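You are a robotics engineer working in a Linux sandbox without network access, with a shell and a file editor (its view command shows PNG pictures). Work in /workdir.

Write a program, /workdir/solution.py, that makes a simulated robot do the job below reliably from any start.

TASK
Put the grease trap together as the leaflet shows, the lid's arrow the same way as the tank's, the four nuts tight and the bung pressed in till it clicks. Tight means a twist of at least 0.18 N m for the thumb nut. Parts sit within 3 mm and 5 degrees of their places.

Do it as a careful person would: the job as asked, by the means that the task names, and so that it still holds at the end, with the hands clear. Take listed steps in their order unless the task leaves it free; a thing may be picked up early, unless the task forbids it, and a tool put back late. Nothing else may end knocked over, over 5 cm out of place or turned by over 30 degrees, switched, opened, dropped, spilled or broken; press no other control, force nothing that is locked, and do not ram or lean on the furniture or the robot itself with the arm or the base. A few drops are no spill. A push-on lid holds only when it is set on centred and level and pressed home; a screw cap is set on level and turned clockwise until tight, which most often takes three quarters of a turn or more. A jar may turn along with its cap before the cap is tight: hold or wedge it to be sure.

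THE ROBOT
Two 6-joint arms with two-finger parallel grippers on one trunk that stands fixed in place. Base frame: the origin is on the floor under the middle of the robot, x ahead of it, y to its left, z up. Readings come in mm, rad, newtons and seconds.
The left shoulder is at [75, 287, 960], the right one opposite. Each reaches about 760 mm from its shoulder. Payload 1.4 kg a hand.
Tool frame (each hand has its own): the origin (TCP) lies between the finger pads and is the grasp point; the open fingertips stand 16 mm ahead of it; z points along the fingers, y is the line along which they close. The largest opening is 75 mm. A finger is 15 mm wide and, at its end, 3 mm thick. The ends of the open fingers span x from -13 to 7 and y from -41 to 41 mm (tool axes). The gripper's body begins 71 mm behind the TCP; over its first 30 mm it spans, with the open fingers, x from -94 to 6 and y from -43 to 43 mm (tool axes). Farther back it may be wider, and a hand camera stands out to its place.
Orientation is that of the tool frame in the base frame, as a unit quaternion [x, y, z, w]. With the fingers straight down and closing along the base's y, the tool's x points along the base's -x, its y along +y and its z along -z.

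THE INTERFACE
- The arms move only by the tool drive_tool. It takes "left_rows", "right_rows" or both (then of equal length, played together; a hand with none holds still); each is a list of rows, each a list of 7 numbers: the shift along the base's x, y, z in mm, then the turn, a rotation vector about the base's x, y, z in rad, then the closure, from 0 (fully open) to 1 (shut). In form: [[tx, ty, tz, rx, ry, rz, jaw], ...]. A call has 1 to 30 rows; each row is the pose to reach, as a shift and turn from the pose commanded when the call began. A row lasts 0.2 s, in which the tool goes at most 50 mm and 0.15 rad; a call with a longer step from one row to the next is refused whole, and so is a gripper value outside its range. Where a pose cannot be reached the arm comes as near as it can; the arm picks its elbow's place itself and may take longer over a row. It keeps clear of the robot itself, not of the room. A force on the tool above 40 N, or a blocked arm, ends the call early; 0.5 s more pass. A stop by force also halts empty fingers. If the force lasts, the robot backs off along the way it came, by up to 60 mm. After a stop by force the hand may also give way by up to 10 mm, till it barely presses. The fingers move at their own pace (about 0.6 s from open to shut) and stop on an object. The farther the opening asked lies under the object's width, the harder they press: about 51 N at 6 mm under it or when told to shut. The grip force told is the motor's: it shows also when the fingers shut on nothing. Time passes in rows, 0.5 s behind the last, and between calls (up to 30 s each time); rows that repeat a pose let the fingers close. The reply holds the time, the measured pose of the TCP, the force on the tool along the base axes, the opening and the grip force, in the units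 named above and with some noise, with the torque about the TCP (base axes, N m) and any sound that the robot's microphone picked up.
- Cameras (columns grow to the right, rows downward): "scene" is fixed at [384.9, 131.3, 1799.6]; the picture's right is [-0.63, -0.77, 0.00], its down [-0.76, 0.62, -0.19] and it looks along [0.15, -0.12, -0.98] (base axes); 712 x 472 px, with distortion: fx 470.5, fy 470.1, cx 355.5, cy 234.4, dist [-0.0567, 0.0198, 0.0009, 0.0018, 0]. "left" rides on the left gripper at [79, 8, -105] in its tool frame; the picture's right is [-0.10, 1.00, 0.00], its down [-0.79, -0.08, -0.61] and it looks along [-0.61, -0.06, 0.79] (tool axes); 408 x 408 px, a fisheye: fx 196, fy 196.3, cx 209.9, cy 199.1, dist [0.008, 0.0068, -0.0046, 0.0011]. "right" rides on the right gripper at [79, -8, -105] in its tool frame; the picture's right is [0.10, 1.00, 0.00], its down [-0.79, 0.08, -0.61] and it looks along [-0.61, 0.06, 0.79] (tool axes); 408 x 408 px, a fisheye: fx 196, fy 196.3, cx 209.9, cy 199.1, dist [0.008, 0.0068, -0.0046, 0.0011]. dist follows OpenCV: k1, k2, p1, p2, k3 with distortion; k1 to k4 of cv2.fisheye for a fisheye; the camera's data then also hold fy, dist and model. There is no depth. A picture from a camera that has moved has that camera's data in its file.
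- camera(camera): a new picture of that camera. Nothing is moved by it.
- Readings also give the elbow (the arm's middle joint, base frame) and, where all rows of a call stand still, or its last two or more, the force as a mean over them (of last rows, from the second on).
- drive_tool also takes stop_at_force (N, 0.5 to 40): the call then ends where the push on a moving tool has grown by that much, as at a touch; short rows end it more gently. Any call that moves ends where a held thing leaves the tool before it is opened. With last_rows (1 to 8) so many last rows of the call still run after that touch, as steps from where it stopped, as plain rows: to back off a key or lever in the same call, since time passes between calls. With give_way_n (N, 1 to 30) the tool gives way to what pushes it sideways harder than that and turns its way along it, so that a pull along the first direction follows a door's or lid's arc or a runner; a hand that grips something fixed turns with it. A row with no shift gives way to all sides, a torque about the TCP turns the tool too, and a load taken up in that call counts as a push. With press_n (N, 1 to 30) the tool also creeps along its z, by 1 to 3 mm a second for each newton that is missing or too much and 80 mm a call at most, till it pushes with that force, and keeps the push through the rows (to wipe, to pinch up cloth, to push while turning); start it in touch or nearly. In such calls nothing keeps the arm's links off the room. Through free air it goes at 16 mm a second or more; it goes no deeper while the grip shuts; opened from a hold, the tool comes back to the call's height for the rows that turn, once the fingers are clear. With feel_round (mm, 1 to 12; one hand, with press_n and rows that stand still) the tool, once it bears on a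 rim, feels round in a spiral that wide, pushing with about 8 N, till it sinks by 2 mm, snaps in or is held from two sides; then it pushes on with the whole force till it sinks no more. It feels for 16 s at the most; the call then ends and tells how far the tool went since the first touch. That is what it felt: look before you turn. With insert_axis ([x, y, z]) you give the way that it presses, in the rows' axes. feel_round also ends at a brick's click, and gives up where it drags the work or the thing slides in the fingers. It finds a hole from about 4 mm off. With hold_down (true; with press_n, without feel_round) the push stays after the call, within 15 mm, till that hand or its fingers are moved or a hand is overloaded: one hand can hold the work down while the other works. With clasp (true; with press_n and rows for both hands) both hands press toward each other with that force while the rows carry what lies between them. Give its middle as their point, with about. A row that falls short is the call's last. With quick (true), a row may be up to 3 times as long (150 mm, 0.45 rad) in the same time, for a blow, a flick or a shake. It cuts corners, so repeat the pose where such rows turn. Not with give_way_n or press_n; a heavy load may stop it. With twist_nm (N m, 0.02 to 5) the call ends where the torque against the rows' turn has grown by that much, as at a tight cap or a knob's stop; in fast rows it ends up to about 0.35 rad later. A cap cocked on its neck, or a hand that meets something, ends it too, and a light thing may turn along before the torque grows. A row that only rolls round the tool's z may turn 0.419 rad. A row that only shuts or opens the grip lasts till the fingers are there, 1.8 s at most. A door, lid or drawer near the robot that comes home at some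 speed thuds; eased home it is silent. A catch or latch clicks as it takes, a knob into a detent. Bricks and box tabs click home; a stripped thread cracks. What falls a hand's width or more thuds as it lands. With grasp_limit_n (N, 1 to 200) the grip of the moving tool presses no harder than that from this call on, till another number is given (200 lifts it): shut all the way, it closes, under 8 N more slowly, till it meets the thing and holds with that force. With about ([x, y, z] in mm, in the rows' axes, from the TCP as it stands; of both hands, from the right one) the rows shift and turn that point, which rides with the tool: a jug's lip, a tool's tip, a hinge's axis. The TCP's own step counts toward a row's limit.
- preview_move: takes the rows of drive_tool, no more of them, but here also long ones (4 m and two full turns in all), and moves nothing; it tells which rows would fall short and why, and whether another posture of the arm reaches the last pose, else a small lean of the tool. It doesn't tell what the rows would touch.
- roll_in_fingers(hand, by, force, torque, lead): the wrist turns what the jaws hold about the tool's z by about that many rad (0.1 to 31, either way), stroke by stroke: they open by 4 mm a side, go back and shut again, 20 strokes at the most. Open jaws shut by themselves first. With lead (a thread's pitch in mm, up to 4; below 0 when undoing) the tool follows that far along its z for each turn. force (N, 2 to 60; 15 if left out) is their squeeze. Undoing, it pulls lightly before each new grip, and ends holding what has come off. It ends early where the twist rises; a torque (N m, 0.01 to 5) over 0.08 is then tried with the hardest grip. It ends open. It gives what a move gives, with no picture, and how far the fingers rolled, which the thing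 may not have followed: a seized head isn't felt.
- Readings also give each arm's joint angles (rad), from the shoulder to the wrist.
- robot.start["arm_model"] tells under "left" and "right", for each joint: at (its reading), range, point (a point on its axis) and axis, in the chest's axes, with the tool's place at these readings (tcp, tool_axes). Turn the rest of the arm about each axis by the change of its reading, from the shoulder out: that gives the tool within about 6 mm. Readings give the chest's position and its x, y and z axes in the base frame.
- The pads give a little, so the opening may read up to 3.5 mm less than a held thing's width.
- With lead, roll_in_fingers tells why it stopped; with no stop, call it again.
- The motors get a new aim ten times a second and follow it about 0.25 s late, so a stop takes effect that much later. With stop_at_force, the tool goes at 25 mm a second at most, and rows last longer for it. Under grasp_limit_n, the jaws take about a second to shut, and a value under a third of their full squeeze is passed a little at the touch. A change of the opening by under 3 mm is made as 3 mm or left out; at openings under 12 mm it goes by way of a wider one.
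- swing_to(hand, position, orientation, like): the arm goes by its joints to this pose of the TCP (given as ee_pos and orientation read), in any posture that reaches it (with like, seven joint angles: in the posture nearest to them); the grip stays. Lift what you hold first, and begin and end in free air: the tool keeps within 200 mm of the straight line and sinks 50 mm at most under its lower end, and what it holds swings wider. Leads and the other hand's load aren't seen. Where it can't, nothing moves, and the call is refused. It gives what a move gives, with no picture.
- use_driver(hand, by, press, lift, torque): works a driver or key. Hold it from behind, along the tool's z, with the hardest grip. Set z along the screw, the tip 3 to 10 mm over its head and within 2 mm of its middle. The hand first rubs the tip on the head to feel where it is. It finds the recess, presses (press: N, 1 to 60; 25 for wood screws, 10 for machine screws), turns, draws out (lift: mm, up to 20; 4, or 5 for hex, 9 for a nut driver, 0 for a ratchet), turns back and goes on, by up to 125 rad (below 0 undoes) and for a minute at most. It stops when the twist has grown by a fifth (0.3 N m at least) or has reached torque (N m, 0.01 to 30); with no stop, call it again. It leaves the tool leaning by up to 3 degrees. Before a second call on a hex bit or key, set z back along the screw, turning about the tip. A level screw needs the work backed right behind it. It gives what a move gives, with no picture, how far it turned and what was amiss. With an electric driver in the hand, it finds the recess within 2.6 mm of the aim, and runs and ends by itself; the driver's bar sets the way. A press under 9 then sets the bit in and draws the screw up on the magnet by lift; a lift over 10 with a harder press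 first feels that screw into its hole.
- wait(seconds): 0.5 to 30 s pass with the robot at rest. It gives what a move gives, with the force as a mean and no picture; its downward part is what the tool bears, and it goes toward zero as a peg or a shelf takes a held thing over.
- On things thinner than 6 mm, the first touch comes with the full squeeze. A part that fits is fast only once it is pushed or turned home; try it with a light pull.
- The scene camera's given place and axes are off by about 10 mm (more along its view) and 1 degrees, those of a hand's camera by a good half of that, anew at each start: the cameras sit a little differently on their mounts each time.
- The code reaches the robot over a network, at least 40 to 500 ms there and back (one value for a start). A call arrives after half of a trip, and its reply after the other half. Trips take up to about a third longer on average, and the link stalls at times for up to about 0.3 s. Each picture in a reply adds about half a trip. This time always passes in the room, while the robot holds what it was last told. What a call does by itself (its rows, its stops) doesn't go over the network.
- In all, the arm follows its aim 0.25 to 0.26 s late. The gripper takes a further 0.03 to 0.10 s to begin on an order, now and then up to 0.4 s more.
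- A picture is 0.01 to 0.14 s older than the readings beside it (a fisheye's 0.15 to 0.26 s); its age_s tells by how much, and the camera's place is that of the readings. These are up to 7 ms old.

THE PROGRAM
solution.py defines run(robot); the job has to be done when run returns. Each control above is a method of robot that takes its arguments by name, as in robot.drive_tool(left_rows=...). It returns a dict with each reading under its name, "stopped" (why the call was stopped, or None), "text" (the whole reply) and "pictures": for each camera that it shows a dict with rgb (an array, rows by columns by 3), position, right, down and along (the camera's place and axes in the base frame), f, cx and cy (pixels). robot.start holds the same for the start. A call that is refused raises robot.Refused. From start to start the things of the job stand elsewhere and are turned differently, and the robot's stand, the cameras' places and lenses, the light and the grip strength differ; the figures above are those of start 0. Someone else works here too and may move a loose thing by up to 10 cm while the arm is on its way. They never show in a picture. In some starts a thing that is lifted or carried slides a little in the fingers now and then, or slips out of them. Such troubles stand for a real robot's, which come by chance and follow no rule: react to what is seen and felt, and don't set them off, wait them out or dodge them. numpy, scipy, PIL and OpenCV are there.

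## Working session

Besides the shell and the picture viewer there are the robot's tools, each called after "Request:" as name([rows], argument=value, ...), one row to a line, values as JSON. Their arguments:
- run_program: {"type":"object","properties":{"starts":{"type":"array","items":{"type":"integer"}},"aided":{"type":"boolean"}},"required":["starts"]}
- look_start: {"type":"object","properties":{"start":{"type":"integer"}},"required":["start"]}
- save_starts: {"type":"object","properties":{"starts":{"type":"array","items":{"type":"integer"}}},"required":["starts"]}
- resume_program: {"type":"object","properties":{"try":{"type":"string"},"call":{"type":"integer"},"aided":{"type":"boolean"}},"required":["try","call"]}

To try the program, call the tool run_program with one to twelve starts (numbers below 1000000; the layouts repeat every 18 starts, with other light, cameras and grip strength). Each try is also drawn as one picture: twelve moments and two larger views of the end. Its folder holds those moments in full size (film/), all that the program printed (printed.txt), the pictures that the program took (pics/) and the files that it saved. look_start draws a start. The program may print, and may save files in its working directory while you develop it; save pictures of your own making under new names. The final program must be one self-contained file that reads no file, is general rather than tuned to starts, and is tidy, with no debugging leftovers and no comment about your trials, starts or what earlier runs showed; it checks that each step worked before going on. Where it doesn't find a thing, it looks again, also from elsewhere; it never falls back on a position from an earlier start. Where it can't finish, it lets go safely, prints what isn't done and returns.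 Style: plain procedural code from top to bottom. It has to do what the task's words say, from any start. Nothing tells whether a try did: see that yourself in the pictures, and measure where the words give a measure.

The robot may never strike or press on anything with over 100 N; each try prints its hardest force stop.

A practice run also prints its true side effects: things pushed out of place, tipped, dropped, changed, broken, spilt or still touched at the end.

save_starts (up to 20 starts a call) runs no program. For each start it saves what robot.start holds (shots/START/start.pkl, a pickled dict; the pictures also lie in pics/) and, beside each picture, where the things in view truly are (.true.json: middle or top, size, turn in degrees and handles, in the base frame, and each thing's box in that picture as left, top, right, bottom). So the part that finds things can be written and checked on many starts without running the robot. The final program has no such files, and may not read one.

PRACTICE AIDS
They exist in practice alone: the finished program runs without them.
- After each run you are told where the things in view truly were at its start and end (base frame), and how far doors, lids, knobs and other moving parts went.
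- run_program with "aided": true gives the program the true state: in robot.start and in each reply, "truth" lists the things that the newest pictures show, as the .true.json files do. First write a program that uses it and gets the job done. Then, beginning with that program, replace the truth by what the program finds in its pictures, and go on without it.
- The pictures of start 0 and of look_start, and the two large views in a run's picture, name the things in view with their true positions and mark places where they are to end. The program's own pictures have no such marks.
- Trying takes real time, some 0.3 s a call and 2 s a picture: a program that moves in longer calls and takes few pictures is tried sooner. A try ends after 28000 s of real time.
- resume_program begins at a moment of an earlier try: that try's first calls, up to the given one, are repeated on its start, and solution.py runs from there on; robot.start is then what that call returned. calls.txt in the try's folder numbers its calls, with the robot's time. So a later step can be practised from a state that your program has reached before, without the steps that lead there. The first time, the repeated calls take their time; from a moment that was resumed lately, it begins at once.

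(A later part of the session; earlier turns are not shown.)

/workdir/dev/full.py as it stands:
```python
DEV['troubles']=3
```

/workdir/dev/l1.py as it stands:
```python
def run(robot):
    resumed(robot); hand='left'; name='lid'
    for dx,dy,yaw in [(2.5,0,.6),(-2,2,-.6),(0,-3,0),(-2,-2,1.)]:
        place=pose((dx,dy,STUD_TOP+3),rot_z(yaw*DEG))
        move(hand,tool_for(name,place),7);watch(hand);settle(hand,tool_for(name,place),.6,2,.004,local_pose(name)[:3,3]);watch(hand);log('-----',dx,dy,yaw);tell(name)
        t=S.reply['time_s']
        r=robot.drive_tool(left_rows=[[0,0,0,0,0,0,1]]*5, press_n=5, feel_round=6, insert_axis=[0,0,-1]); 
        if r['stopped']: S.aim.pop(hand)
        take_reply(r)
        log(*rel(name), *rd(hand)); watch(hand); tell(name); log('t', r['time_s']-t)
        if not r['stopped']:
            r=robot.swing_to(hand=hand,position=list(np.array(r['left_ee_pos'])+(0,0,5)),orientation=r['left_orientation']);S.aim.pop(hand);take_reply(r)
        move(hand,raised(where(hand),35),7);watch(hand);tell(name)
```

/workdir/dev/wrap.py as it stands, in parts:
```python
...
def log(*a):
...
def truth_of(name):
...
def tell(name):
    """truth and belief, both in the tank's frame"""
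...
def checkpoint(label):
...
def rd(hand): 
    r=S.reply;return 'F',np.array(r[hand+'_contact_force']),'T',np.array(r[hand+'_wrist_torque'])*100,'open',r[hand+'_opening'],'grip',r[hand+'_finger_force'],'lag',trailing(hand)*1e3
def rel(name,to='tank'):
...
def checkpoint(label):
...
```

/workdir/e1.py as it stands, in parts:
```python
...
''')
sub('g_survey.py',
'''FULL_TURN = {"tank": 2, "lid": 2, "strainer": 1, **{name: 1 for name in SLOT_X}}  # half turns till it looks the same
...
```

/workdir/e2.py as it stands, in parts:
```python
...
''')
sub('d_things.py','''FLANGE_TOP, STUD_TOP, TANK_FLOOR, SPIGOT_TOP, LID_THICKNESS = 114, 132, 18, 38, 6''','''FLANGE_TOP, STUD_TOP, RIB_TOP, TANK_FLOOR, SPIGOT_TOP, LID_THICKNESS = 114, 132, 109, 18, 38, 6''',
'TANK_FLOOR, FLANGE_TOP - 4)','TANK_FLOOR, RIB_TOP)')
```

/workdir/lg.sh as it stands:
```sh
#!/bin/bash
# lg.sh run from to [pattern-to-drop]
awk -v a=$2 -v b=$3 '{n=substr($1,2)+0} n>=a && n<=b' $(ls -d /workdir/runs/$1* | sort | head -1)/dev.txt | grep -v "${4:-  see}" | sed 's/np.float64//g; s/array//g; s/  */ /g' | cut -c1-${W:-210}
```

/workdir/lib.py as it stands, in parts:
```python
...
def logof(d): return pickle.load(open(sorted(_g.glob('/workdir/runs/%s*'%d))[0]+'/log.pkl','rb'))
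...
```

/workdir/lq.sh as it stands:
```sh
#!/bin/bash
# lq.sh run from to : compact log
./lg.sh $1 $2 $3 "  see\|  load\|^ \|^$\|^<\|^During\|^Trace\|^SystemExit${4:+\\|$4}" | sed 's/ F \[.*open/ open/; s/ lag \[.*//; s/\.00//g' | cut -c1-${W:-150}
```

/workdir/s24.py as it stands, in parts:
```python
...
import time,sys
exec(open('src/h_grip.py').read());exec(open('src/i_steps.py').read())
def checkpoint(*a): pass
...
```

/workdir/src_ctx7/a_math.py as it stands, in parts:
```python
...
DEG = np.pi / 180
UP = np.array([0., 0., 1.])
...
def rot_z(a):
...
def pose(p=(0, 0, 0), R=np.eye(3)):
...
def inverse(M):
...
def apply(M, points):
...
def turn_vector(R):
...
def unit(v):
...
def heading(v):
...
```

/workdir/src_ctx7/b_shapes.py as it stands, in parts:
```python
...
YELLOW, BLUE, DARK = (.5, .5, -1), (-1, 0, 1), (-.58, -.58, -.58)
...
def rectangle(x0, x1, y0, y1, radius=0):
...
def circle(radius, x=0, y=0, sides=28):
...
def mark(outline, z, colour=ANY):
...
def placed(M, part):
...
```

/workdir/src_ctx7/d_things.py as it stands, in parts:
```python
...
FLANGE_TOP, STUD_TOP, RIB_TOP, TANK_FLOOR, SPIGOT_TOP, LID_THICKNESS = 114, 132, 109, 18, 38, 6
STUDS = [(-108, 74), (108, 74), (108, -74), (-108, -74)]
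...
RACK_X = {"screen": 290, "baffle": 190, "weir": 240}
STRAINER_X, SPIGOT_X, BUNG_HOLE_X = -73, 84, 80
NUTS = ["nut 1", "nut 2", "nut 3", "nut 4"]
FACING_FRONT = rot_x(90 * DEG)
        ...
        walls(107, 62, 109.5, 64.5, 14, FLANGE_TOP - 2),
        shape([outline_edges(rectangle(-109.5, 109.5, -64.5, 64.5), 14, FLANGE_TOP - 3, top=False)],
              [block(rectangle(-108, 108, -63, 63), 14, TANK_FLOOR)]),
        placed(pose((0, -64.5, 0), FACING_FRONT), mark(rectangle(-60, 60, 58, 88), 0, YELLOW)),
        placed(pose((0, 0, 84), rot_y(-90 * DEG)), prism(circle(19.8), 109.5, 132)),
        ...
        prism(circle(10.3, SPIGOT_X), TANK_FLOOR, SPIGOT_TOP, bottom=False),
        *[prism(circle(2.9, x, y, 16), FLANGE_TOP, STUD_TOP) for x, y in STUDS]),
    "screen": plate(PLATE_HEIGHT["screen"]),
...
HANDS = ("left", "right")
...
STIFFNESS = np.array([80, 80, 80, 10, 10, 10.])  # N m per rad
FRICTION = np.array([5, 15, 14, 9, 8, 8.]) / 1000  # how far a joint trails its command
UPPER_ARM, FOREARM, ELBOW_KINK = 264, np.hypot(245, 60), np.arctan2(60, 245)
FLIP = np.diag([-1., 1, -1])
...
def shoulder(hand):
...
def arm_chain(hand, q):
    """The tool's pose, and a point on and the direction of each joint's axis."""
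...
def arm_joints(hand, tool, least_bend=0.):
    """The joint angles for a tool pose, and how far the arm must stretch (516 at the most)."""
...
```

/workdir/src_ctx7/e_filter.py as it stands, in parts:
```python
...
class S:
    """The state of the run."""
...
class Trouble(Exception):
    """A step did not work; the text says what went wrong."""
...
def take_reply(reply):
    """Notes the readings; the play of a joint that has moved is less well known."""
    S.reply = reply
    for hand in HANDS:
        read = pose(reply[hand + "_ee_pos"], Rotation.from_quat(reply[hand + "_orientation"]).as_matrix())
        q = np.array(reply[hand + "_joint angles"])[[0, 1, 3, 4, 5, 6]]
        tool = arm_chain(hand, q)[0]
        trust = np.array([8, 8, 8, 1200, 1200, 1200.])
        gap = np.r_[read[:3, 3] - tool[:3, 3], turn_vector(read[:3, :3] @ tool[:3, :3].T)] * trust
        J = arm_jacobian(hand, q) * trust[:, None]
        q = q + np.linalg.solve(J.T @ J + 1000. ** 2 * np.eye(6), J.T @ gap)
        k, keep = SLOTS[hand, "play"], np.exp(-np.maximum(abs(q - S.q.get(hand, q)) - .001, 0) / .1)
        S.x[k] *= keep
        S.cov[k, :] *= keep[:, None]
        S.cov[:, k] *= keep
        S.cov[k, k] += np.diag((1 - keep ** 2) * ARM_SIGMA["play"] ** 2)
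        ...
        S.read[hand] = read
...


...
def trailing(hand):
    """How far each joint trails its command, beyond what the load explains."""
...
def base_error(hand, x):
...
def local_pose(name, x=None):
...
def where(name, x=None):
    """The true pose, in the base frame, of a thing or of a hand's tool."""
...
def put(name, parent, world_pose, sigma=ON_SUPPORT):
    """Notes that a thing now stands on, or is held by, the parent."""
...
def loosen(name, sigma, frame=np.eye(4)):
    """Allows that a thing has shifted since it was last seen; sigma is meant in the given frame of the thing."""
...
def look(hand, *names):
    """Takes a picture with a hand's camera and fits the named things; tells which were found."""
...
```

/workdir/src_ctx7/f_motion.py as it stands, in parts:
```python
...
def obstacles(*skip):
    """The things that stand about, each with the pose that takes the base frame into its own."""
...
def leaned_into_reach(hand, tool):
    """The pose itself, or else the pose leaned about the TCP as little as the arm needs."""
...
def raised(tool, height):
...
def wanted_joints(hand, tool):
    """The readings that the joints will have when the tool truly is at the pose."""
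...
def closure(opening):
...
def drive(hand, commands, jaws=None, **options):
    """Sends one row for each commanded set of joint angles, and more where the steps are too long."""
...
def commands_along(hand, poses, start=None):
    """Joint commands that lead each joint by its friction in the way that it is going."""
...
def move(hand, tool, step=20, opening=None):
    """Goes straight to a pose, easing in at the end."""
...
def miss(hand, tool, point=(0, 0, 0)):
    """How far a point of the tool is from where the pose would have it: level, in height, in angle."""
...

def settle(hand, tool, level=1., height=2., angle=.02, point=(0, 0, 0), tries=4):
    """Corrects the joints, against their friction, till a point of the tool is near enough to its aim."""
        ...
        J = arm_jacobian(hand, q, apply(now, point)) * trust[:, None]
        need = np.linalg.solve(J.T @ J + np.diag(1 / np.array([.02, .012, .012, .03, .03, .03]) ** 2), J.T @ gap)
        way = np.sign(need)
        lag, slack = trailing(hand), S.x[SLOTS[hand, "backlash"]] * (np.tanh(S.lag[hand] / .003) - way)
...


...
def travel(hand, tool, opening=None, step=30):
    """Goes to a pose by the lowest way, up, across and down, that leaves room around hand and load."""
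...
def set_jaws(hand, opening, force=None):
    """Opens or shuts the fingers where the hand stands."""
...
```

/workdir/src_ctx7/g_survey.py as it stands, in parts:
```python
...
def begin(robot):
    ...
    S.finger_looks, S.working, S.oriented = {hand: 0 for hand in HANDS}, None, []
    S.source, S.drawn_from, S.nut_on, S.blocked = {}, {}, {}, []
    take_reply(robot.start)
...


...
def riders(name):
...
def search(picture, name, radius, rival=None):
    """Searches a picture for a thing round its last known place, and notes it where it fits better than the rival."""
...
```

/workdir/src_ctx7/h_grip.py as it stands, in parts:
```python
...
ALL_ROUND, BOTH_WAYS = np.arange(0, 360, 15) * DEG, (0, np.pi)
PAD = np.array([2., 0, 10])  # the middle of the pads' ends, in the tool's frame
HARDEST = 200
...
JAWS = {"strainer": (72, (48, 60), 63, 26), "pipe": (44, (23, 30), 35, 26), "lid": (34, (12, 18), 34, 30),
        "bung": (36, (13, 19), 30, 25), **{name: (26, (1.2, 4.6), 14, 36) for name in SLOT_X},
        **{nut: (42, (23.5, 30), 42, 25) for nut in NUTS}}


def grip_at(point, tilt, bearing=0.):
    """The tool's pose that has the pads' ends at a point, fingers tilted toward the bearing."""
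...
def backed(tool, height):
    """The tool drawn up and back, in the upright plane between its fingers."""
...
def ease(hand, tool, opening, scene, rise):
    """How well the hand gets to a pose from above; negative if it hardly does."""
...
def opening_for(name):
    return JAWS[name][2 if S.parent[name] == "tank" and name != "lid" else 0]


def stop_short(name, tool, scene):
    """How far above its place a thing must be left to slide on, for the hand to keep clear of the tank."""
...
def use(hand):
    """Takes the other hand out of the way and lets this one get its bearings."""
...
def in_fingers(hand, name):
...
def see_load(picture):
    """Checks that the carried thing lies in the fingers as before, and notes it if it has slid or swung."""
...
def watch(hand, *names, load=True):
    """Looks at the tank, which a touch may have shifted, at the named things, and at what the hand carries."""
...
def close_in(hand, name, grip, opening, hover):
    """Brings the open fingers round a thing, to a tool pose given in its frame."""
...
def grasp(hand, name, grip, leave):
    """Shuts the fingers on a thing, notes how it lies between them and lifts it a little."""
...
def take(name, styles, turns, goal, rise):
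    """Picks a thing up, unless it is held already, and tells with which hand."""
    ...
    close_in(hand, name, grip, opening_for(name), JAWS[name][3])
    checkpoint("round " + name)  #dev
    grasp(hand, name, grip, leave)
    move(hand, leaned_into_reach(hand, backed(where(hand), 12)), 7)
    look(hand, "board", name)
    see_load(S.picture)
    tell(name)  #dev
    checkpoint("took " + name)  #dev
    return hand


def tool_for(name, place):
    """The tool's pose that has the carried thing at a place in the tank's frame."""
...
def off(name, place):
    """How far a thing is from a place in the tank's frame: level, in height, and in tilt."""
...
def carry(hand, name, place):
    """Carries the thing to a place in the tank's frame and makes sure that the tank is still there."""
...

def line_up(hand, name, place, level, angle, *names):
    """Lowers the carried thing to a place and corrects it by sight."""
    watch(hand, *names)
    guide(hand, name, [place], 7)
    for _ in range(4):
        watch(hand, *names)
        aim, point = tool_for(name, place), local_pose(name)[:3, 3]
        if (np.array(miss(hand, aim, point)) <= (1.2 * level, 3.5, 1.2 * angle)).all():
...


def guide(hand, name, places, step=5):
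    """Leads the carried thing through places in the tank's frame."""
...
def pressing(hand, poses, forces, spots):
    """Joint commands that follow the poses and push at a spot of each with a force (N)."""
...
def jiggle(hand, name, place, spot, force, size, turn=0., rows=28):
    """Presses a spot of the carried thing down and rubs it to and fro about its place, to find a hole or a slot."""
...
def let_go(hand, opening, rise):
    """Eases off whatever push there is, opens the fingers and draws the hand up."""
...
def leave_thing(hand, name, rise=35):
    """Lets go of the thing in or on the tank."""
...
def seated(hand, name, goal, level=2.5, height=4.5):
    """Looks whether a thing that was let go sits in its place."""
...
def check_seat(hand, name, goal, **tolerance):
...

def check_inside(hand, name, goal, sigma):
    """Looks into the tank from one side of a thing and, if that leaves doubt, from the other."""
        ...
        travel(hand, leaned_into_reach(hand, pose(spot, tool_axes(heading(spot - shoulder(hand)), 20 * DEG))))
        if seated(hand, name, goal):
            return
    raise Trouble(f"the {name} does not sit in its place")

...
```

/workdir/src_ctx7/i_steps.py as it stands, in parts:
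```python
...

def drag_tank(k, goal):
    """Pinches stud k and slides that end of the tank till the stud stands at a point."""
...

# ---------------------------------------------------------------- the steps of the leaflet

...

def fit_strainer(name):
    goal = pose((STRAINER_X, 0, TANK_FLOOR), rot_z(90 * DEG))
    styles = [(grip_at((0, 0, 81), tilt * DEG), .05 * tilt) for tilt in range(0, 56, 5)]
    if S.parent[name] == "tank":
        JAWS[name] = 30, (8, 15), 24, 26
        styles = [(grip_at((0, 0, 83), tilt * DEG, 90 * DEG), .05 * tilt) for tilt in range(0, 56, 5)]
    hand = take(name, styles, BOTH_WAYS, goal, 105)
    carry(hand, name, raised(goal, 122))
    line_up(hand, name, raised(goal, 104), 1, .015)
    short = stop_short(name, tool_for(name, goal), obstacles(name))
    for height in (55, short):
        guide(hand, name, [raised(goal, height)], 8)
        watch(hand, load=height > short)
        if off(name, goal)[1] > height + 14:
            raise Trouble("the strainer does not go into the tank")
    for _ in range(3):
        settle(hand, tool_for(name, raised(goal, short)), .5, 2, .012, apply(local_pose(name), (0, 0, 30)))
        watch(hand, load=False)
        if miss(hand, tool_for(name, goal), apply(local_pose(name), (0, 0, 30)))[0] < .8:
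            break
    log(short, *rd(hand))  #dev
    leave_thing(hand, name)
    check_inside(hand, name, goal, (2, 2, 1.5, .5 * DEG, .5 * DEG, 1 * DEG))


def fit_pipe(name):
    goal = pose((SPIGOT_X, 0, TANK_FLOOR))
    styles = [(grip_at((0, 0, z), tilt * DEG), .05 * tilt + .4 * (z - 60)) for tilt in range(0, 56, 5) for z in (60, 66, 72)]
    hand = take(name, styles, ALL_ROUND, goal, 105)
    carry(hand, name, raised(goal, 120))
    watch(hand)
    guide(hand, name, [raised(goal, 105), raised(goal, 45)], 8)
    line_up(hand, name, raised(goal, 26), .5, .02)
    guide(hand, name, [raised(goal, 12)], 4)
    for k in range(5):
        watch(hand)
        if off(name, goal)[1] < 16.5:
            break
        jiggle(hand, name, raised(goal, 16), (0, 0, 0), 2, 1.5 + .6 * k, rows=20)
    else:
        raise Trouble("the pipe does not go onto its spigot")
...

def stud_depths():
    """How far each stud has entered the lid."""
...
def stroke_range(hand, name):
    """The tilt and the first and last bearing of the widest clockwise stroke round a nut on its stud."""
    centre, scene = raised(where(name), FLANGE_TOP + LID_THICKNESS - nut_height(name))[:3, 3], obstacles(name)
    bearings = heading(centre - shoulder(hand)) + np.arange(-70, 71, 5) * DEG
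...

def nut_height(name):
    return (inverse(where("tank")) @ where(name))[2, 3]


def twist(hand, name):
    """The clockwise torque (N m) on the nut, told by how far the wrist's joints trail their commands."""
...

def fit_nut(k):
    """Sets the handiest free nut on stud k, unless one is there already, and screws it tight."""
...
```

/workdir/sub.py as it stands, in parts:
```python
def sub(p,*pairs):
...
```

```bash
cd /workdir && cat > s30.py <<'EOF'
from lib import *
import sys,re
def est(hand,q,lag,point):
    tool,points,axes=arm_chain(hand,q)
    r=unit(apply(tool,point)-points[5])
    sh=axes[4:]@r/abs(r[2])
    return sh, (sh*lag[4:]-abs(sh)*FRICTION[4:])@STIFFNESS[4:]
for run in sys.argv[1:]:
    L=logof(run);calls={c['n']:c for c in L['calls']}
    txt=open('runs/%s/dev.txt'%run).read().split('\n')
    for i,l in enumerate(txt):
        if ' turned ' in l or ('twist' in l):
            n=int(l[1:l.index(']')]);c=calls.get(n)
            if not c: continue
            hand='left' if 'left_rows' in c['k'] else 'right'
            q=np.array(c['out'][hand+'_joint angles'])[[0,1,3,4,5,6]]
            lag=np.array([float(v) for v in re.search(r'lag \[(.*?)\]',l).group(1).split()])/1000
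            sh,t=est(hand,q,lag,PAD)
            print(l[:44],'| share',sh.round(2),'new %.2f'%t,'T',c['out'][hand+'_wrist_torque'], lag[3:]*1e3)
EOF
python3 s30.py 035_start6 035_start1 023_start11 | cut -c1-170
```

```text
[355] turned 0.25 False -0.21 126.44 [4.5 0. | share [-0.21 -1.06] new -0.10 T [0.05, -0.23, 0.08] [ 6.9 19.1 -4.2]
[360] turned 0.50 False 0.08 125.24 [6.7 2.2 | share [-0.21 -1.07] new -0.01 T [0.03, -0.16, 0.1] [ 24.7  19.3 -11.9]
[365] turned 0.75 False 0.33 125.42 [2.2 4.6 | share [-0.21 -1.06] new 0.01 T [0.08, -0.01, 0.09] [ 40.3   0.2 -10.5]
[368] turned 1.00 False 0.27 125.39 [2.5 0.8 | share [-0.21 -1.06] new -0.02 T [-0.01, -0.14, 0.1] [38.6  6.8 -9.3]
[371] turned 1.25 False 0.31 124.93 [2.8 1.5 | share [-0.21 -1.06] new -0.03 T [0.02, 0.14, 0.08] [45.7 11.8 -9. ]
[376] turned 1.50 False 0.25 124.89 [4.6 5.3 | share [-0.21 -1.07] new 0.01 T [-0.03, -0.05, 0.12] [ 36.3  11.5 -13. ]
[381] turned 1.75 False 0.49 124.68 [3.  3.7 | share [-0.21 -1.06] new 0.04 T [-0.07, -0.05, 0.1] [ 54.9   4.7 -14.2]
[384] turned 2.00 False 0.32 124.51 [2.5 0.4 | share [-0.21 -1.06] new 0.01 T [-0.03, -0.13, 0.09] [ 40.8   3.8 -10.9]
[389] turned 2.25 False 0.25 123.98 [6.2 3.1 | share [-0.21 -1.07] new -0.03 T [-0.04, -0.13, 0.1] [ 41.6  19.4 -10.9]
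[394] turned 2.50 False 0.38 123.75 [2.8 0.3 | share [-0.21 -1.06] new 0.03 T [-0.02, 0.17, 0.12] [ 47.    9.4 -13.9]
[398] turned 2.75 False 0.27 123.58 [1.7 3.9 | share [-0.2  -1.06] new -0.01 T [-0.04, -0.05, 0.06] [37.2  1.7 -9.4]
[403] turned 3.00 False 0.32 123.39 [3.1 0.9 | share [-0.21 -1.06] new 0.01 T [-0.02, 0.01, 0.1] [ 42.1   8.  -11.6]
[408] turned 3.25 False 0.33 123.08 [3.  4.4 | share [-0.21 -1.06] new -0.04 T [0.04, -0.05, 0.09] [48.6 11.  -7.6]
[413] turned 3.50 False 0.23 122.85 [5.3 3.5 | share [-0.21 -1.07] new -0.02 T [0.0, -0.06, 0.09] [ 38.9  16.5 -10.7]
[418] turned 3.75 False 0.33 122.79 [7.5 8.9 | share [-0.21 -1.08] new -0.02 T [0.0, -0.04, 0.1] [ 50.1  21.5 -11.8]
[423] turned 4.00 False 0.17 122.52 [1.7 0.6 | share [-0.21 -1.06] new -0.05 T [0.04, -0.11, 0.09] [33.1  8.7 -6.8]
[426] turned 4.25 False 0.39 122.22 [2.4 1.7 | share [-0.21 -1.06] new 0.03 T [-0.07, 0.06, 0.02] [ 45.8   3.9 -13. ]
[429] turned 4.50 False 0.36 121.98 [1.9 1.2 | share [-0.21 -1.06] new 0.01 T [-0.02, -0.12, 0.09] [ 46.5   6.9 -11.7]
[432] turned 4.75 True 0.38 121.37 [4.2 1.   | share [-0.21 -1.06] new 0.05 T [-0.21, -0.12, 0.09] [ 45.   10.5 -16.4]
[348] turned 0.39 False 0.07 125.91 [1.4 0.7 | share [-0.09 -0.97] new 0.06 T [0.06, 0.07, 0.08] [ 17.4  -9.1 -13.6]
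[352] turned 0.78 False 0.01 125.35 [1.9 0.5 | share [-0.09 -0.97] new 0.01 T [0.06, -0.02, 0.13] [10.2 -4.5 -9. ]
[356] turned 1.17 False -0.02 124.89 [1.5 1. | share [-0.09 -0.97] new -0.02 T [0.08, -0.05, 0.09] [ 8.8 -2.5 -6.6]
[360] turned 1.56 False -0.01 124.48 [3.3 1. | share [-0.09 -0.97] new -0.01 T [0.08, -0.01, 0.1] [ 7.9  0.1 -7.6]
[365] turned 1.94 False -0.01 123.95 [2.4 0. | share [-0.09 -0.97] new -0.01 T [0.03, -0.01, 0.09] [12.9 -6.3 -6.9]
[369] turned 2.33 False 0.03 123.44 [4.4 1.9 | share [-0.09 -0.97] new 0.03 T [0.05, 0.01, 0.08] [  9.1  -6.1 -10.8]
[373] turned 2.72 False 0.00 122.82 [0.6 1.5 | share [-0.09 -0.97] new -0.00 T [0.02, 0.13, 0.11] [10.8 -8.6 -7.9]
[377] turned 3.11 False 0.02 122.54 [2.8 1.3 | share [-0.09 -0.97] new 0.01 T [0.06, 0.04, 0.01] [15.  -4.  -9.7]
[382] turned 3.50 False 0.02 122.09 [1.6 1.2 | share [-0.09 -0.97] new 0.02 T [0.01, -0.01, 0.07] [11.1 -6.7 -9.9]
[386] turned 3.89 False 0.02 121.66 [4.1 1.6 | share [-0.09 -0.97] new 0.02 T [0.0, 0.09, 0.05] [ 11.3  -2.7 -10.1]
[391] turned 4.28 False 0.01 121.45 [1.2 0.1 | share [-0.09 -0.97] new 0.01 T [0.12, -0.09, 0.1] [12.  -8.3 -8.7]
[395] turned 4.67 False 0.00 121.15 [1.8 0.  | share [-0.09 -0.97] new 0.00 T [0.0, 0.12, 0.0] [ 8.3 -4.  -8.6]
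[399] turned 5.06 False 0.04 120.63 [3.2 1.7 | share [-0.09 -0.97] new 0.03 T [-0.03, 0.03, 0.03] [ 17.6  -7.1 -10.9]
[403] turned 5.31 True 0.04 120.00 [1.7 0.9  | share [-0.24 -0.97] new 0.04 T [0.06, -0.07, 0.08] [  0.9  -4.3 -12.9]
[407] turned 5.56 True 0.07 119.71 [3.1 0.3  | share [-0.24 -0.97] new 0.07 T [0.1, -0.01, 0.06] [  9.2  -8.4 -15.2]
[411] turned 5.81 True 0.05 119.45 [1.6 0.2  | share [-0.24 -0.97] new 0.05 T [0.14, 0.03, 0.08] [  4.8  -6.1 -13.7]
[415] turned 6.06 True 0.35 119.28 [2.4 1.1  | share [-0.24 -0.97] new 0.35 T [0.14, -0.05, 0.39] [  8.1  -8.1 -44.5]
[232] turned [1.6 0.6 0. ] open 27.20 grip 1 | share [-0.08 -0.99] new 0.04 T [0.04, -0.05, 0.08] [ 10.4  -1.  -12.8]
[235] turned [1.5 1.4 0. ] open 27.20 grip 1 | share [-0.08 -0.99] new -0.03 T [0.07, -0.2, 0.12] [ 2.6 -7.7 -5. ]
[238] turned [1.7 1.2 0. ] open 26.90 grip 9 | share [-0.09 -0.99] new 0.06 T [0.04, 0.06, 0.06] [ 15.4  -8.5 -14.4]
[241] turned [1.3 0.3 0. ] open 27.00 grip 1 | share [-0.08 -0.99] new -0.01 T [0.07, -0.1, 0.06] [-2.6 -6.  -6.8]
[244] turned [0.9 1.4 0. ] open 27.20 grip 1 | share [-0.08 -0.99] new 0.04 T [0.01, 0.12, 0.1] [  8.2  -6.6 -12.2]
[247] turned [1.1 1.8 0. ] open 26.90 grip 1 | share [-0.09 -0.99] new 0.06 T [0.04, 0.03, 0.09] [ 10.5  -3.9 -14. ]
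[250] turned [1.3 1.6 0. ] open 27.00 grip 1 | share [-0.08 -0.99] new 0.05 T [0.05, 0.09, 0.11] [ 12.4  -2.9 -13.4]
[253] turned [1.  0.7 0. ] open 27.20 grip 1 | share [-0.08 -0.99] new 0.02 T [0.04, -0.05, 0.09] [  3.7  -1.9 -10.4]
[256] turned [1.2 0.8 0. ] open 26.90 grip 1 | share [-0.08 -0.99] new 0.01 T [-0.02, -0.16, 0.11] [-3.2 -4.3 -9.7]
[259] turned [1.8 1.8 0. ] open 27.00 grip 1 | share [-0.08 -0.99] new 0.01 T [0.1, -0.15, 0.05] [ 7.2 -4.5 -9.4]
[262] turned [1.1 0.2 0. ] open 27.40 grip 1 | share [-0.09 -0.99] new 0.07 T [-0.01, 0.1, 0.09] [  8.8  -1.5 -15.2]
[265] turned [1.4 0.6 0. ] open 27.00 grip 9 | share [-0.08 -0.99] new 0.04 T [0.05, 0.0, 0.08] [ 10.8  -0.4 -12.9]
[268] turned [1.3 0.2 0. ] open 26.90 grip 1 | share [-0.08 -0.99] new 0.03 T [0.0, 0.09, 0.06] [ 16.6   1.9 -11.4]
[271] turned [1.4 2.2 0. ] open 27.20 grip 1 | share [-0.08 -0.99] new 0.01 T [0.03, -0.21, 0.11] [11.6 -0.  -9.4]
[274] turned [0.5 1.1 0. ] open 27.20 grip 1 | share [-0.08 -0.99] new 0.01 T [-0.01, -0.19, 0.03] [ 0.1  1.2 -9.9]
[277] turned [1.  1.2 0. ] open 26.90 grip 9 | share [-0.08 -0.99] new 0.01 T [0.03, -0.15, 0.05] [ 3.7 -1.1 -9.4]
[280] turned [1.2 1.5 0. ] open 27.20 grip 1 | share [-0.09 -0.99] new 0.19 T [0.05, -0.06, 0.23] [ 15.2   2.2 -28.4]
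```

```bash
cd /workdir && cat > ed1.py <<'EOF'
from sub import sub
import re
s=open('src/i_steps.py').read()
a=s.index('def drag_tank'); b=s.index('# ---------------------------------------------------------------- the steps of the leaflet')
s=s[:a]+'''def turn_left_to(axes):
    """The angle by which the tank has yet to turn to have the given axes."""
    return turn_vector(axes @ where("tank")[:3, :3].T)[2]


def swing_tank(k, turn):
    """Pinches near stud k and slides that end of the tank round the other end, by an angle."""
    point, pivot = np.array([*STUDS[k], STUD_TOP - 4.5]), np.array([-.65 * STUDS[k][0], 0, 0])
    end = where("tank") @ pose(pivot, rot_z(turn)) @ pose(-pivot)
    way = np.sign(turn) * unit(np.cross(UP, point - 2 * pivot))
    options = []
    for hand in HANDS:
        bearing = heading(point - apply(inverse(where("tank")), shoulder(hand)))
        for tilt in range(15, 41, 5):
            grip = grip_at(point, tilt * DEG, bearing)
            options.append((min(ease(hand, M @ grip, 30, {}, 30) for M in (where("tank"), end)) - .1 * tilt, hand, grip))
    _, hand, grip = max(options, key=lambda option: option[0])
    close_in(hand, "tank", grip, 30, 22)
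    set_jaws(hand, 0, HARDEST)
    log("stud", *rd(hand))  #dev
    if not 2 < S.opening[hand] < 9:
        raise Trouble("the stud is not in the fingers")
    grip, force = inverse(where("tank")) @ where(hand), 6.5
    for _ in range(30):
        if np.sign(turn) * turn_left_to(end[:3, :3]) < 1.6 * DEG or force > 17 or S.opening[hand] < 2:
            break
        at, push = apply(where("tank"), point), where("tank")[:3, :3] @ way
        tool, before = pose(8 * push) @ where("tank") @ grip, apply(where(hand), PAD)
        drive(hand, pressing(hand, [tool] * 2, [force * push] * 2, [at] * 2))
        shift, arm = (apply(where(hand), PAD) - before) * (1, 1, 0), np.cross(UP, at - where("tank")[:3, 3])
        slide = np.linalg.solve(np.eye(3) + np.outer(arm, arm) / 100 ** 2, shift)
        guess = pose(where("tank")[:3, 3] + slide, rot_z(arm @ slide / 100 ** 2) @ where("tank")[:3, :3])
        spread = 1 + .3 * np.linalg.norm(shift)
        put("tank", "board", guess, (spread, spread, .5, .005, .005, spread / 120))
        look(hand, "tank", *{"lid"} & {*riders("tank")}, "board")
        moved = (apply(where("tank"), point) - at) @ push
        force += 1.2 if moved < 2.5 else -1 if moved > 12 else 0
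        log("drag", force, shift, moved, turn_left_to(end[:3, :3]) / DEG, *rel("tank", "board"), [truth_of("tank")[k] for k in ("centre", "yaw", "tilt")], *rd(hand))  #dev
    loosen("tank", (1, 1, 0, 0, 0, .5 * DEG))
    let_go(hand, 30, 30)
    watch(hand, "board")


def draw_near(k):
    """If no hand can work at far stud k, draws that end of the tank toward the robot."""
    for _ in range(3):
        stud = apply(where("tank"), (*STUDS[k], 0))
        far = min(np.linalg.norm((stud - apply(base_error(hand, S.x), shoulder(hand)))[:2]) for hand in HANDS)
        log("far", k, float(far))  #dev
        if far < 606:
            return
        S.first_axes.setdefault(k, where("tank")[:3, :3])
        swing_tank(3 - k, -np.sign(STUDS[k][0]) * ((far - 585) / 230 + DEG))
    raise Trouble("a far stud stays out of reach")


def push_back(k):
    """Slides the end of the tank that was drawn near back to where it stood."""
    for _ in range(3):
        turn = turn_left_to(S.first_axes[k]) if k in S.first_axes else 0
        if abs(turn) < 7 * DEG:
            return
        swing_tank(3 - k, turn)
    raise Trouble("the tank does not slide back")


'''+s[b:]
a=s.index('def fit_strainer'); b=s.index('def stud_depths')
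s=s[:a]+'''def fit_strainer(name):
    """Lowers the strainer into the tank by its rim; if it stands askew in there, sets it right by its handle."""
    goal, middle = pose((STRAINER_X, 0, TANK_FLOOR), rot_z(90 * DEG)), (0, 0, 30)
    if S.parent[name] == "tank":
        S.jaws[name] = JAWS_ON_HANDLE
    by_rim = S.jaws[name] != JAWS_ON_HANDLE
    styles = [(grip_at((0, 0, 81), tilt * DEG) if by_rim else grip_at((0, 0, 83), tilt * DEG, 90 * DEG), .05 * tilt)
              for tilt in range(0, 56, 5)]
    hand = take(name, styles, BOTH_WAYS, goal, 105)
    aim = pose((0, 1.5 * by_rim, 0)) @ goal  # held by the rim, it hangs and lands a little toward the robot
    if by_rim or off(name, goal)[0] > 10:
        carry(hand, name, raised(aim, 122))
        line_up(hand, name, raised(aim, 104), 1, .015, load=by_rim)
    short = stop_short(name, tool_for(name, aim), obstacles(name))
    for height in (55, short):
        if off(name, goal)[1] > height:
            guide(hand, name, [raised(aim, height)], 8)
            watch(hand, load=by_rim and height > short)
        if off(name, goal)[1] > height + 14:
            raise Trouble("the strainer does not go into the tank")
    for _ in range(6):
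        settle(hand, tool_for(name, raised(aim, short)), .5, 2, .012, apply(local_pose(name), middle), 2)
        watch(hand, load=False)
        if miss(hand, tool_for(name, aim), apply(local_pose(name), middle))[0] < 1:
            break
    log(short, *rd(hand))  #dev
    leave_thing(hand, name)
    check_inside(hand, name, goal, (2, 2, 1.5, .5 * DEG, .5 * DEG, 1 * DEG), level=2.2)


def fit_pipe(name):
    """Lowers the pipe into the outlet's chamber and works it onto the spigot."""
    goal = pose((SPIGOT_X, 0, TANK_FLOOR))
    styles = [(grip_at((0, 0, z), tilt * DEG), .05 * tilt + .4 * (z - 60)) for tilt in range(0, 56, 5) for z in (60, 66, 72)]
    hand = take(name, styles, ALL_ROUND, goal, 105)
    carry(hand, name, raised(goal, 120))
    watch(hand)
    guide(hand, name, [raised(goal, 105), raised(goal, 45)], 8)
    line_up(hand, name, raised(goal, 26), .5, .02, load=False)
    guide(hand, name, [raised(goal, 12)], 4)
    for k in range(5):
        watch(hand, load=False)
        if off(name, goal)[1] < 16.5:
            break
        jiggle(hand, name, raised(goal, 16), (0, 0, 0), 2, 1.5 + .6 * k, rows=20)
    else:
        raise Trouble("the pipe does not go onto its spigot")
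    guide(hand, name, [raised(goal, -3)], 4)
    drive(hand, pressing(hand, [tool_for(name, goal)] * 2, [-4 * UP] * 2, [where(name)[:3, 3]] * 2))
    watch(hand, load=False)
    leave_thing(hand, name)
    check_seat(hand, name, goal, level=5)


'''+s[b:]
a=s.index('def twist'); b=s.index('def fit_nut')
s=s[:a]+'''def twist(hand):
    """The clockwise torque (N m) at the pads, told by how far the last two joints trail their commands."""
    tool, points, axes = arm_chain(hand, S.q[hand])
    spoke = apply(tool, PAD) - points[5]
    share = axes[4:] @ spoke / abs(spoke[2])
    return (share * trailing(hand)[4:] - abs(share) * FRICTION[4:]) @ STIFFNESS[4:]


def screw_down(hand, name):
    """Runs the nut down with light, quick strokes, then gives firm, slow ones till two in a row find it tight."""
    def tool_at(bearing):
        return pose(where(name)[:3, 3]) @ grip_at((0, 0, 11.5), tilt, bearing)

    use(hand)
    tilt, first, last = stroke_range(hand, name)
    travel(hand, raised(tool_at(first), 22), 40)
    watch(hand, "lid", name)
    move(hand, tool_at(first), 8)
    turned, firm, tight = 0, False, 0
    while turned < 12 * 2 * np.pi:
        loosen(name, (0, 0, .4, 0, 0, 0))
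        watch(hand, "lid", name)
        settle(hand, tool_at(first), 2, 2, .04, PAD, 2)
        firm = firm or nut_gap(name) < .4
        end = max(last, first - 90 * DEG) if firm else last
        poses = [tool_at(b) for b in np.linspace(first, end, int((first - end) / (.1 if firm else .29)) + 2)[1:]]
        commands = pressing(hand, poses, [-2 * UP] * len(poses), [where(name)[:3, 3]] * len(poses))
        drive(hand, [arm_joints(hand, S.aim[hand])[0]] + commands, [1] * (len(poses) + 1),
              quick=True, grasp_limit_n=40 if firm else 10)
        turned, torque = turned + first - end, twist(hand)
        log("turned", turned / 6.283, firm, float(torque), S.reply[hand + "_wrist_torque"][2], float(nut_gap(name)), np.array(miss(hand, tool_at(end))), *rd(hand)[4:])  #dev
        tell(name)  #dev
        if not in_fingers(hand, name):
            raise Trouble("the nut is not in the fingers")
        tight = tight + 1 if firm and torque > .27 else 0
        if tight == 2:
            if nut_gap(name) > 3.5:
                raise Trouble("the nut binds before it is down")
            return let_go(hand, 40, 30)
        firm = firm or torque > .1 and nut_gap(name) < 3.5
        if nut_gap(name) > .5:
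            S.base[name] = raised(S.base[name], -THREAD_PITCH * (first - end) / (2 * np.pi))
        poses = [tool_at(b) for b in np.linspace(end, first, int((first - end) / .33) + 2)]
        drive(hand, [wanted_joints(hand, poses[0])] + commands_along(hand, poses[1:]), [closure(40)] * len(poses), quick=True)
    raise Trouble("the nut does not get tight")


'''+s[b:]
open('src/i_steps.py','w').write(s)
sub('i_steps.py','''def nut_height(name):
    return (inverse(where("tank")) @ where(name))[2, 3]
''','''def nut_gap(name):
    """How high a nut stands above the lid."""
    return local_pose(name)[2, 3] - FLANGE_TOP - LID_THICKNESS
''','raised(where(name), FLANGE_TOP + LID_THICKNESS - nut_height(name))','raised(where(name), -nut_gap(name))')
sub('d_things.py','STRAINER_X, SPIGOT_X, BUNG_HOLE_X = -73, 84, 80\n','STRAINER_X, SPIGOT_X, BUNG_HOLE_X, THREAD_PITCH = -73, 84, 80, 1\n',
 'rectangle(-109.5, 109.5, -64.5, 64.5), 14, FLANGE_TOP - 3','rectangle(-109.2, 109.2, -64, 64), 13, FLANGE_TOP - 3',
 'placed(pose((0, -64.5, 0), FACING_FRONT), mark(rectangle(-60, 60, 58, 88), 0, YELLOW))','placed(pose((0, -65.2, 0), FACING_FRONT), mark(rectangle(-60, 60, 58.9, 88.6), 0, YELLOW))',
 'circle(2.9, x, y, 16), FLANGE_TOP','circle(2.8, x, y, 16), FLANGE_TOP')
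sub('g_survey.py','S.source, S.drawn_from, S.nut_on, S.blocked = {}, {}, {}, []','S.source, S.first_axes, S.nut_on, S.blocked, S.jaws = {}, {}, {}, [], dict(JAWS)')
for f in ('h_grip.py','i_steps.py'):
    s=open('src/'+f).read(); s=s.replace('JAWS[name]','S.jaws[name]'); open('src/'+f,'w').write(s)
sub('h_grip.py','''        **{nut: (42, (23.5, 30), 42, 25) for nut in NUTS}}
''','''        **{nut: (42, (23.5, 30), 42, 25) for nut in NUTS}}
JAWS_ON_HANDLE = (30, (8, 15), 24, 26)  # the strainer, taken by its handle
''',
'''    checkpoint("round " + name)  #dev
    grasp(hand, name, grip, leave)
    move(hand, leaned_into_reach(hand, backed(where(hand), 12)), 7)
    look(hand, "board", name)
    see_load(S.picture)
''','''    checkpoint("round " + name)  #dev
    support = S.parent[name]
    grasp(hand, name, grip, leave)
    if support == "board":
        move(hand, leaned_into_reach(hand, backed(where(hand), 12)), 7)
        look(hand, "board", name)
        see_load(S.picture)
''',
'''def line_up(hand, name, place, level, angle, *names):
    """Lowers the carried thing to a place and corrects it by sight."""
    watch(hand, *names)
    guide(hand, name, [place], 7)
    for _ in range(4):
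        watch(hand, *names)
''','''def line_up(hand, name, place, level, angle, *names, load=True):
    """Lowers the carried thing to a place and corrects it by sight."""
    watch(hand, *names, load=load)
    guide(hand, name, [place], 7)
    for _ in range(4):
        watch(hand, *names, load=load)
''',
'def check_inside(hand, name, goal, sigma):','def check_inside(hand, name, goal, sigma, **tolerance):',
'        if seated(hand, name, goal):\n','        if seated(hand, name, goal, **tolerance):\n')
sub('f_motion.py','''        need = np.linalg.solve(J.T @ J + np.diag(1 / np.array([.02, .012, .012, .03, .03, .03]) ** 2), J.T @ gap)
        way''','''        need = min((correction(J * used, gap) for used in JOINT_SETS), key=lambda option: option[0])[1]
        way''',
'''def settle(hand''','''def correction(J, gap):
    """The error to be expected, and the joints' turns, if a gap is closed with the joints whose columns J holds."""
    thrift = np.diag(1 / np.array([.02, .012, .012, .03, .03, .03]) ** 2)
    need = np.linalg.solve(J.T @ J + thrift, J.T @ gap)
    return np.sum((J @ need - gap) ** 2) + np.sum((J * JERK) ** 2) + need @ thrift @ need, need


def settle(hand''')
sub('d_things.py','''UPPER_ARM, FOREARM''','''JERK = np.array([1.2, 2.5, 3.5, 4, 2.5, 2]) / 1000  # by how much a joint misses a small step
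JOINT_SETS = np.array(list(np.ndindex(*[2] * 6)))[1:]
UPPER_ARM, FOREARM''')
EOF
python3 ed1.py && grep -n "drawn_from\|nut_height\|drag_tank\|JAWS" src/*.py | cut -c1-140
cat >> dev/wrap.py <<'EOF'
_res0=resumed
def resumed(robot):
    r=_res0(robot)
    if r and not hasattr(S,'jaws'):
        S.jaws=dict(JAWS); S.first_axes={k:where('board')[:3,:3] for k in S.drawn_from}
    return r
EOF
python3 build.py dev/full.py 035_start6 347; grep -h "== " runs/035_start6/dev.txt | tail -8
```

```text
src/g_survey.py:8:    S.source, S.first_axes, S.nut_on, S.blocked, S.jaws = {}, {}, {}, [], dict(JAWS)
src/h_grip.py:9:JAWS = {"strainer": (72, (48, 60), 63, 26), "pipe": (44, (23, 30), 35, 26), "lid": (34, (12, 18), 34, 30),
src/h_grip.py:12:JAWS_ON_HANDLE = (30, (8, 15), 24, 26)  # the strainer, taken by its handle
src/i_steps.py:134:        S.jaws[name] = JAWS_ON_HANDLE
src/i_steps.py:135:    by_rim = S.jaws[name] != JAWS_ON_HANDLE
/workdir/runs/035_start6
[311] == done lid t=507 real=316
[323] == round nut 4 t=534 real=334
[327] == took nut 4 t=540 real=338
[347] == nut placed 0 t=571 real=360
[434] == done far left nut t=726 real=448
[473] == trouble sliding the tank's left end back t=772 real=496
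[515] == trouble sliding the tank's left end back t=822 real=536
[554] == trouble sliding the tank's left end back t=868 real=578
```

```bash
cd /workdir && python3 build.py dev/full.py
```

```text
(no output)
```

Request:
run_program(starts=[0,14], aided=true)

```text
start 0: the program ran to its end; ended at 449 s after 290 calls; force stops 0; side effects: gt lid is still touched; picture: runs/036_start0/film.png
truly, at the start (base frame, mm): grease trap tank middle [565.0, -80.0, 818.0], turned -93.0 degrees; perforated screen middle [576.0, -371.0, 797.0], turned -93.0 degrees; arched baffle middle [580.0, -271.0, 798.0], turned -93.0 degrees; low weir middle [578.0, -321.0, 788.0], turned -93.0 degrees; crumb strainer middle [438.0, -290.0, 798.0], turned -3.0 degrees; outlet pipe middle [433.0, -400.0, 792.0], turned -93.0 degrees; trap lid middle [534.0, 183.0, 768.0], turned -3.0 degrees; thumb nut middle [423.0, 51.0, 761.0], turned -93.0 degrees; thumb nut middle [421.0, -9.0, 761.0], turned -93.0 degrees; thumb nut middle [418.0, -69.0, 761.0], turned -93.0 degrees; thumb nut middle [415.0, -129.0, 761.0], turned -93.0 degrees; inspection bung middle [413.0, -189.0, 765.0], turned -93.0 degrees; white parts board middle [523.0, -78.0, 754.0], turned -93.0 degrees
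truly, at the end (base frame, mm): grease trap tank middle [541.0, -75.0, 818.0], turned -79.0 degrees; perforated screen middle [534.0, -41.0, 815.0], turned -79.0 degrees; arched baffle middle [543.0, -85.0, 816.0], turned -79.0 degrees; low weir middle [552.0, -129.0, 806.0], turned -79.0 degrees; crumb strainer middle [529.0, -4.0, 816.0], turned -80.0 degrees; outlet pipe middle [557.0, -158.0, 810.0], turned -109.0 degrees; trap lid middle [287.0, 412.0, 1007.0], turned 28.0 degrees; thumb nut middle [423.0, 51.0, 761.0], turned -93.0 degrees; thumb nut middle [420.0, -9.0, 761.0], turned -93.0 degrees; thumb nut middle [418.0, -69.0, 761.0], turned -93.0 degrees; thumb nut middle [415.0, -129.0, 761.0], turned -93.0 degrees; inspection bung middle [412.0, -189.0, 765.0], turned -93.0 degrees
lid: the tank was not where it was thought to be
lid: the tank was not where it was thought to be
lid: the tank was not where it was thought to be
EXC SystemExit()

start 14: the program ran to its end; ended at 257 s after 166 calls; force stops 0; side effects: gt weir is still touched; gt weir does not stay where it was left; picture: runs/036_start14/film.png
truly, at the start (base frame, mm): grease trap tank middle [472.0, 393.0, 818.0], turned -37.0 degrees; perforated screen middle [719.0, 240.0, 797.0], turned -37.0 degrees; arched baffle middle [638.0, 299.0, 798.0], turned -37.0 degrees; low weir middle [679.0, 270.0, 788.0], turned -37.0 degrees; crumb strainer middle [575.0, 171.0, 798.0], turned 53.0 degrees; outlet pipe middle [663.0, 106.0, 792.0], turned -37.0 degrees; trap lid middle [236.0, 516.0, 768.0], turned 53.0 degrees; thumb nut middle [284.0, 350.0, 761.0], turned -37.0 degrees; thumb nut middle [332.0, 314.0, 761.0], turned -37.0 degrees; thumb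 nut middle [380.0, 278.0, 761.0], turned -37.0 degrees; thumb nut middle [428.0, 242.0, 761.0], turned -37.0 degrees; inspection bung middle [476.0, 207.0, 765.0], turned -37.0 degrees; white parts board middle [447.0, 360.0, 754.0], turned -37.0 degrees
truly, at the end (base frame, mm): grease trap tank middle [472.0, 393.0, 818.0], turned -37.0 degrees; perforated screen middle [443.0, 414.0, 815.0], turned -37.0 degrees; arched baffle middle [479.0, 386.0, 816.0], turned -36.0 degrees; low weir middle [516.0, 360.0, 846.0], turned -37.0 degrees; crumb strainer middle [575.0, 171.0, 798.0], turned 53.0 degrees; outlet pipe middle [663.0, 106.0, 792.0], turned -37.0 degrees; trap lid middle [236.0, 516.0, 768.0], turned 53.0 degrees; thumb nut middle [284.0, 350.0, 761.0], turned -37.0 degrees; thumb nut middle [332.0, 314.0, 761.0], turned -37.0 degrees; thumb nut middle [380.0, 278.0, 761.0], turned -37.0 degrees; thumb nut middle [428.0, 242.0, 761.0], turned -37.0 degrees; inspection bung middle [476.0, 207.0, 765.0], turned -37.0 degrees; white parts board middle [447.0, 360.0, 754.0], turned -37.0 degrees; grease trap leaflet middle [646.0, 622.0, 873.0], turned -40.0 degrees
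screen: the screen does not enter its slot
weir: the weir was not where it was thought to be
weir: the weir does not slide down its slot
EXC SystemExit()
```

```bash
cd /workdir; grep -h "== \|TROUBLE\|] left " runs/036_start0/dev.txt | cut -c1-120 | tail -22; ./lg.sh 036_start0 258 275 "^ " | cut -c1-170 | head -60
```

```text
[112] left True [0.1 1.7 0.1]
[112] == done baffle t=170 real=131
[119] == round weir t=186 real=144
[123] == took weir t=190 real=147
[145] left True [0.2 0.5 0.1]
[145] == done weir t=223 real=170
[159] == round strainer t=239 real=178
[163] == took strainer t=244 real=181
[201] left True [1.6 2.2 0. ]
[201] == done strainer t=283 real=204
[208] == round pipe t=296 real=213
[212] == took pipe t=300 real=215
[232] left True [1.4 1.7 0.6]
[232] == done pipe t=322 real=230
[246] == round lid t=340 real=237
[250] == took lid t=344 real=241
[264] TROUBLE lid the tank was not where it was thought to be
[264] == trouble lid t=379 real=270
[277] TROUBLE lid the tank was not where it was thought to be
[277] == trouble lid t=414 real=298
[290] TROUBLE lid the tank was not where it was thought to be
[290] == trouble lid t=448 real=325
[258] see left board None [0. 0. 0. 0. 0. 0.]
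[258] see left board None [0. 0. 0. 0. 0. 0.]
[258] see left tank None [0. 0. 0. 0. 0. 0.]
[260] see left board None [0. 0. 0. 0. 0. 0.]
[260] see left board None [0. 0. 0. 0. 0. 0.]
[260] see left tank None [0. 0. 0. 0. 0. 0.]
[262] see left board None [0. 0. 0. 0. 0. 0.]
[262] see left board None [0. 0. 0. 0. 0. 0.]
[262] see left tank None [0. 0. 0. 0. 0. 0.]
[262] guess tank [ 567.7 -224.9 749. ] -131.32 34 0.54 0.52
[262] guess tank [ 587.7 -220.9 749. ] -113.60 35 0.48 -1.50
[262] guess tank [ 591.7 -210.9 749. ] -117.54 33 0.51 -0.47
[262] guess tank [ 605.7 -218.9 749. ] -117.54 38 0.53 -0.61
[262] guess tank [ 541.7 -200.9 749. ] -133.29 32 0.63 -0.44
[262] guess tank [ 689.7 -208.9 737. ] -17.17 30 0.41 -2.35
[264] see scene board True 809 0.84 [-0.1 0. -0.1 0. -0. -0. ]
[264] see scene board True 268 0.91 [-0.2 0. 0.5 0.1 0.1 -0. ]
[264] see scene tank True 264 0.86 [-0.5 0.2 -0.8 -0.1 -0.1 0. ]
[264] TROUBLE lid the tank was not where it was thought to be
[264] == trouble lid t=379 real=270
[265] far 0 585.56
[267] see left board None [0. 0. 0. 0. 0. 0.]
[267] see left board None [0. 0. 0. 0. 0. 0.]
[267] see left tank None [0. 0. 0. 0. 0. 0.]
[269] see left board None [0. 0. 0. 0. 0. 0.]
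[269] see left board None [0. 0. 0. 0. 0. 0.]
[269] see left tank None [0. 0. 0. 0. 0. 0.]
[271] see left board None [0. 0. 0. 0. 0. 0.]
[271] see left board None [0. 0. 0. 0. 0. 0.]
[271] see left tank None [0. 0. 0. 0. 0. 0.]
[273] see left board None [0. 0. 0. 0. 0. 0.]
[273] see left board None [0. 0. 0. 0. 0. 0.]
[273] see left tank None [0. 0. 0. 0. 0. 0.]
[275] see left board None [0. 0. 0. 0. 0. 0.]
[275] see left board None [0. 0. 0. 0. 0. 0.]
[275] see left tank None [0. 0. 0. 0. 0. 0.]
[275] guess tank [ 565.2 -221.4 749. ] -129.29 33 0.58 1.58
[275] guess tank [ 587.2 -219.4 749. ] -113.54 37 0.47 -0.47
[275] guess tank [ 593.2 -209.4 749. ] -117.48 31 0.55 0.37
[275] guess tank [ 603.2 -217.4 749. ] -113.54 42 0.51 -1.11
[275] guess tank [ 545.2 -205.4 749. ] -129.29 33 0.61 -0.10
[275] guess tank [ 679.2 -209.4 737. ] -13.17 30 0.37 -2.49
```

```bash
cd /workdir && grep -h "== \|TROUBLE\|] left " runs/036_start14/dev.txt | cut -c1-120; ./lq.sh 036_start14 1 50 | head -60
```

```text
[0] == done finding the kit t=0 real=3
[0] == done bringing the tank within reach t=0 real=3
[35] == round screen t=50 real=34
[40] == took screen t=56 real=39
[58] TROUBLE screen the screen does not enter its slot
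[58] == trouble screen t=85 real=62
[94] left True [0.1 1.1 0.2]
[94] == done screen t=131 real=91
[102] == round baffle t=147 real=102
[106] == took baffle t=152 real=106
[123] left True [0.2 0.3 0.2]
[123] == done baffle t=184 real=125
[129] TROUBLE weir the weir was not where it was thought to be
[129] == trouble weir t=199 real=137
[143] == round weir t=222 real=151
[147] == took weir t=228 real=154
[166] TROUBLE weir the weir does not slide down its slot
[166] == trouble weir t=257 real=176
[4] plan screen -66.49 left lean -2.5 [ -3.3 -50. 74.9] 76 take reach/room -5 2.60 short 26 leave reach/room [61, 80] -0.50
[6] crept 2.54
[8] crept 2.43
[10] crept 1.74
[17] truth screen [289.3 26.5 0. ] yaw 0 tilt 0 | belief [292. 24.8 -0.1] yaw -0.1 tilt 0.2
[19] closing in [ 6.7 6.3 -0.5 -0.4 0.2 0.8] open 25.90 grip 0.10
[24] crept 2.68
[26] closing in [ 6.3 1.9 0.8 0.3 -0.2 -0. ] open 25.90 grip 0.40
[31] closing in [ 1. 1.6 0.6 0.5 -0.6 0.1] open 25.90 grip 0.10
[35] closed in [-1.7 -1.5 -0.6 0.7 -0.4 0.1]
[35] == round screen t=50 real=34
[36] shut open 2.50 grip 53.90
[37] lifted 0 13.31 [11.2 1.8 4.5 -0.2 0.6 0.3] open 2.40 grip 54.30
[38] lifted 1.50 36.93 [-9.8 -2.3 0.3 -0.1 -1.1 -1.7] open 2.40 grip 54.20
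[40] SLID
[40] truth screen [291.7 23.3 41. ] yaw 0 tilt 5 | belief [293.7 25. 40.2] yaw -0.3 tilt 7.5
[40] == took screen t=56 real=39
[43] truth screen [-38.6 -5.3 145. ] yaw 0 tilt 4 | belief [-37.8 -2.3 145.7] yaw -0.1 tilt 7.6
[45] truth screen [-37.8 -4.7 126. ] yaw 0 tilt 4 | belief [-37.3 -1.3 126.2] yaw 0.3 tilt 8.0
[50] truth screen [-35.6 -4.3 127. ] yaw 0 tilt 4 | belief [-34.5 -0.5 126.8] yaw -0.3 tilt 7.8
```

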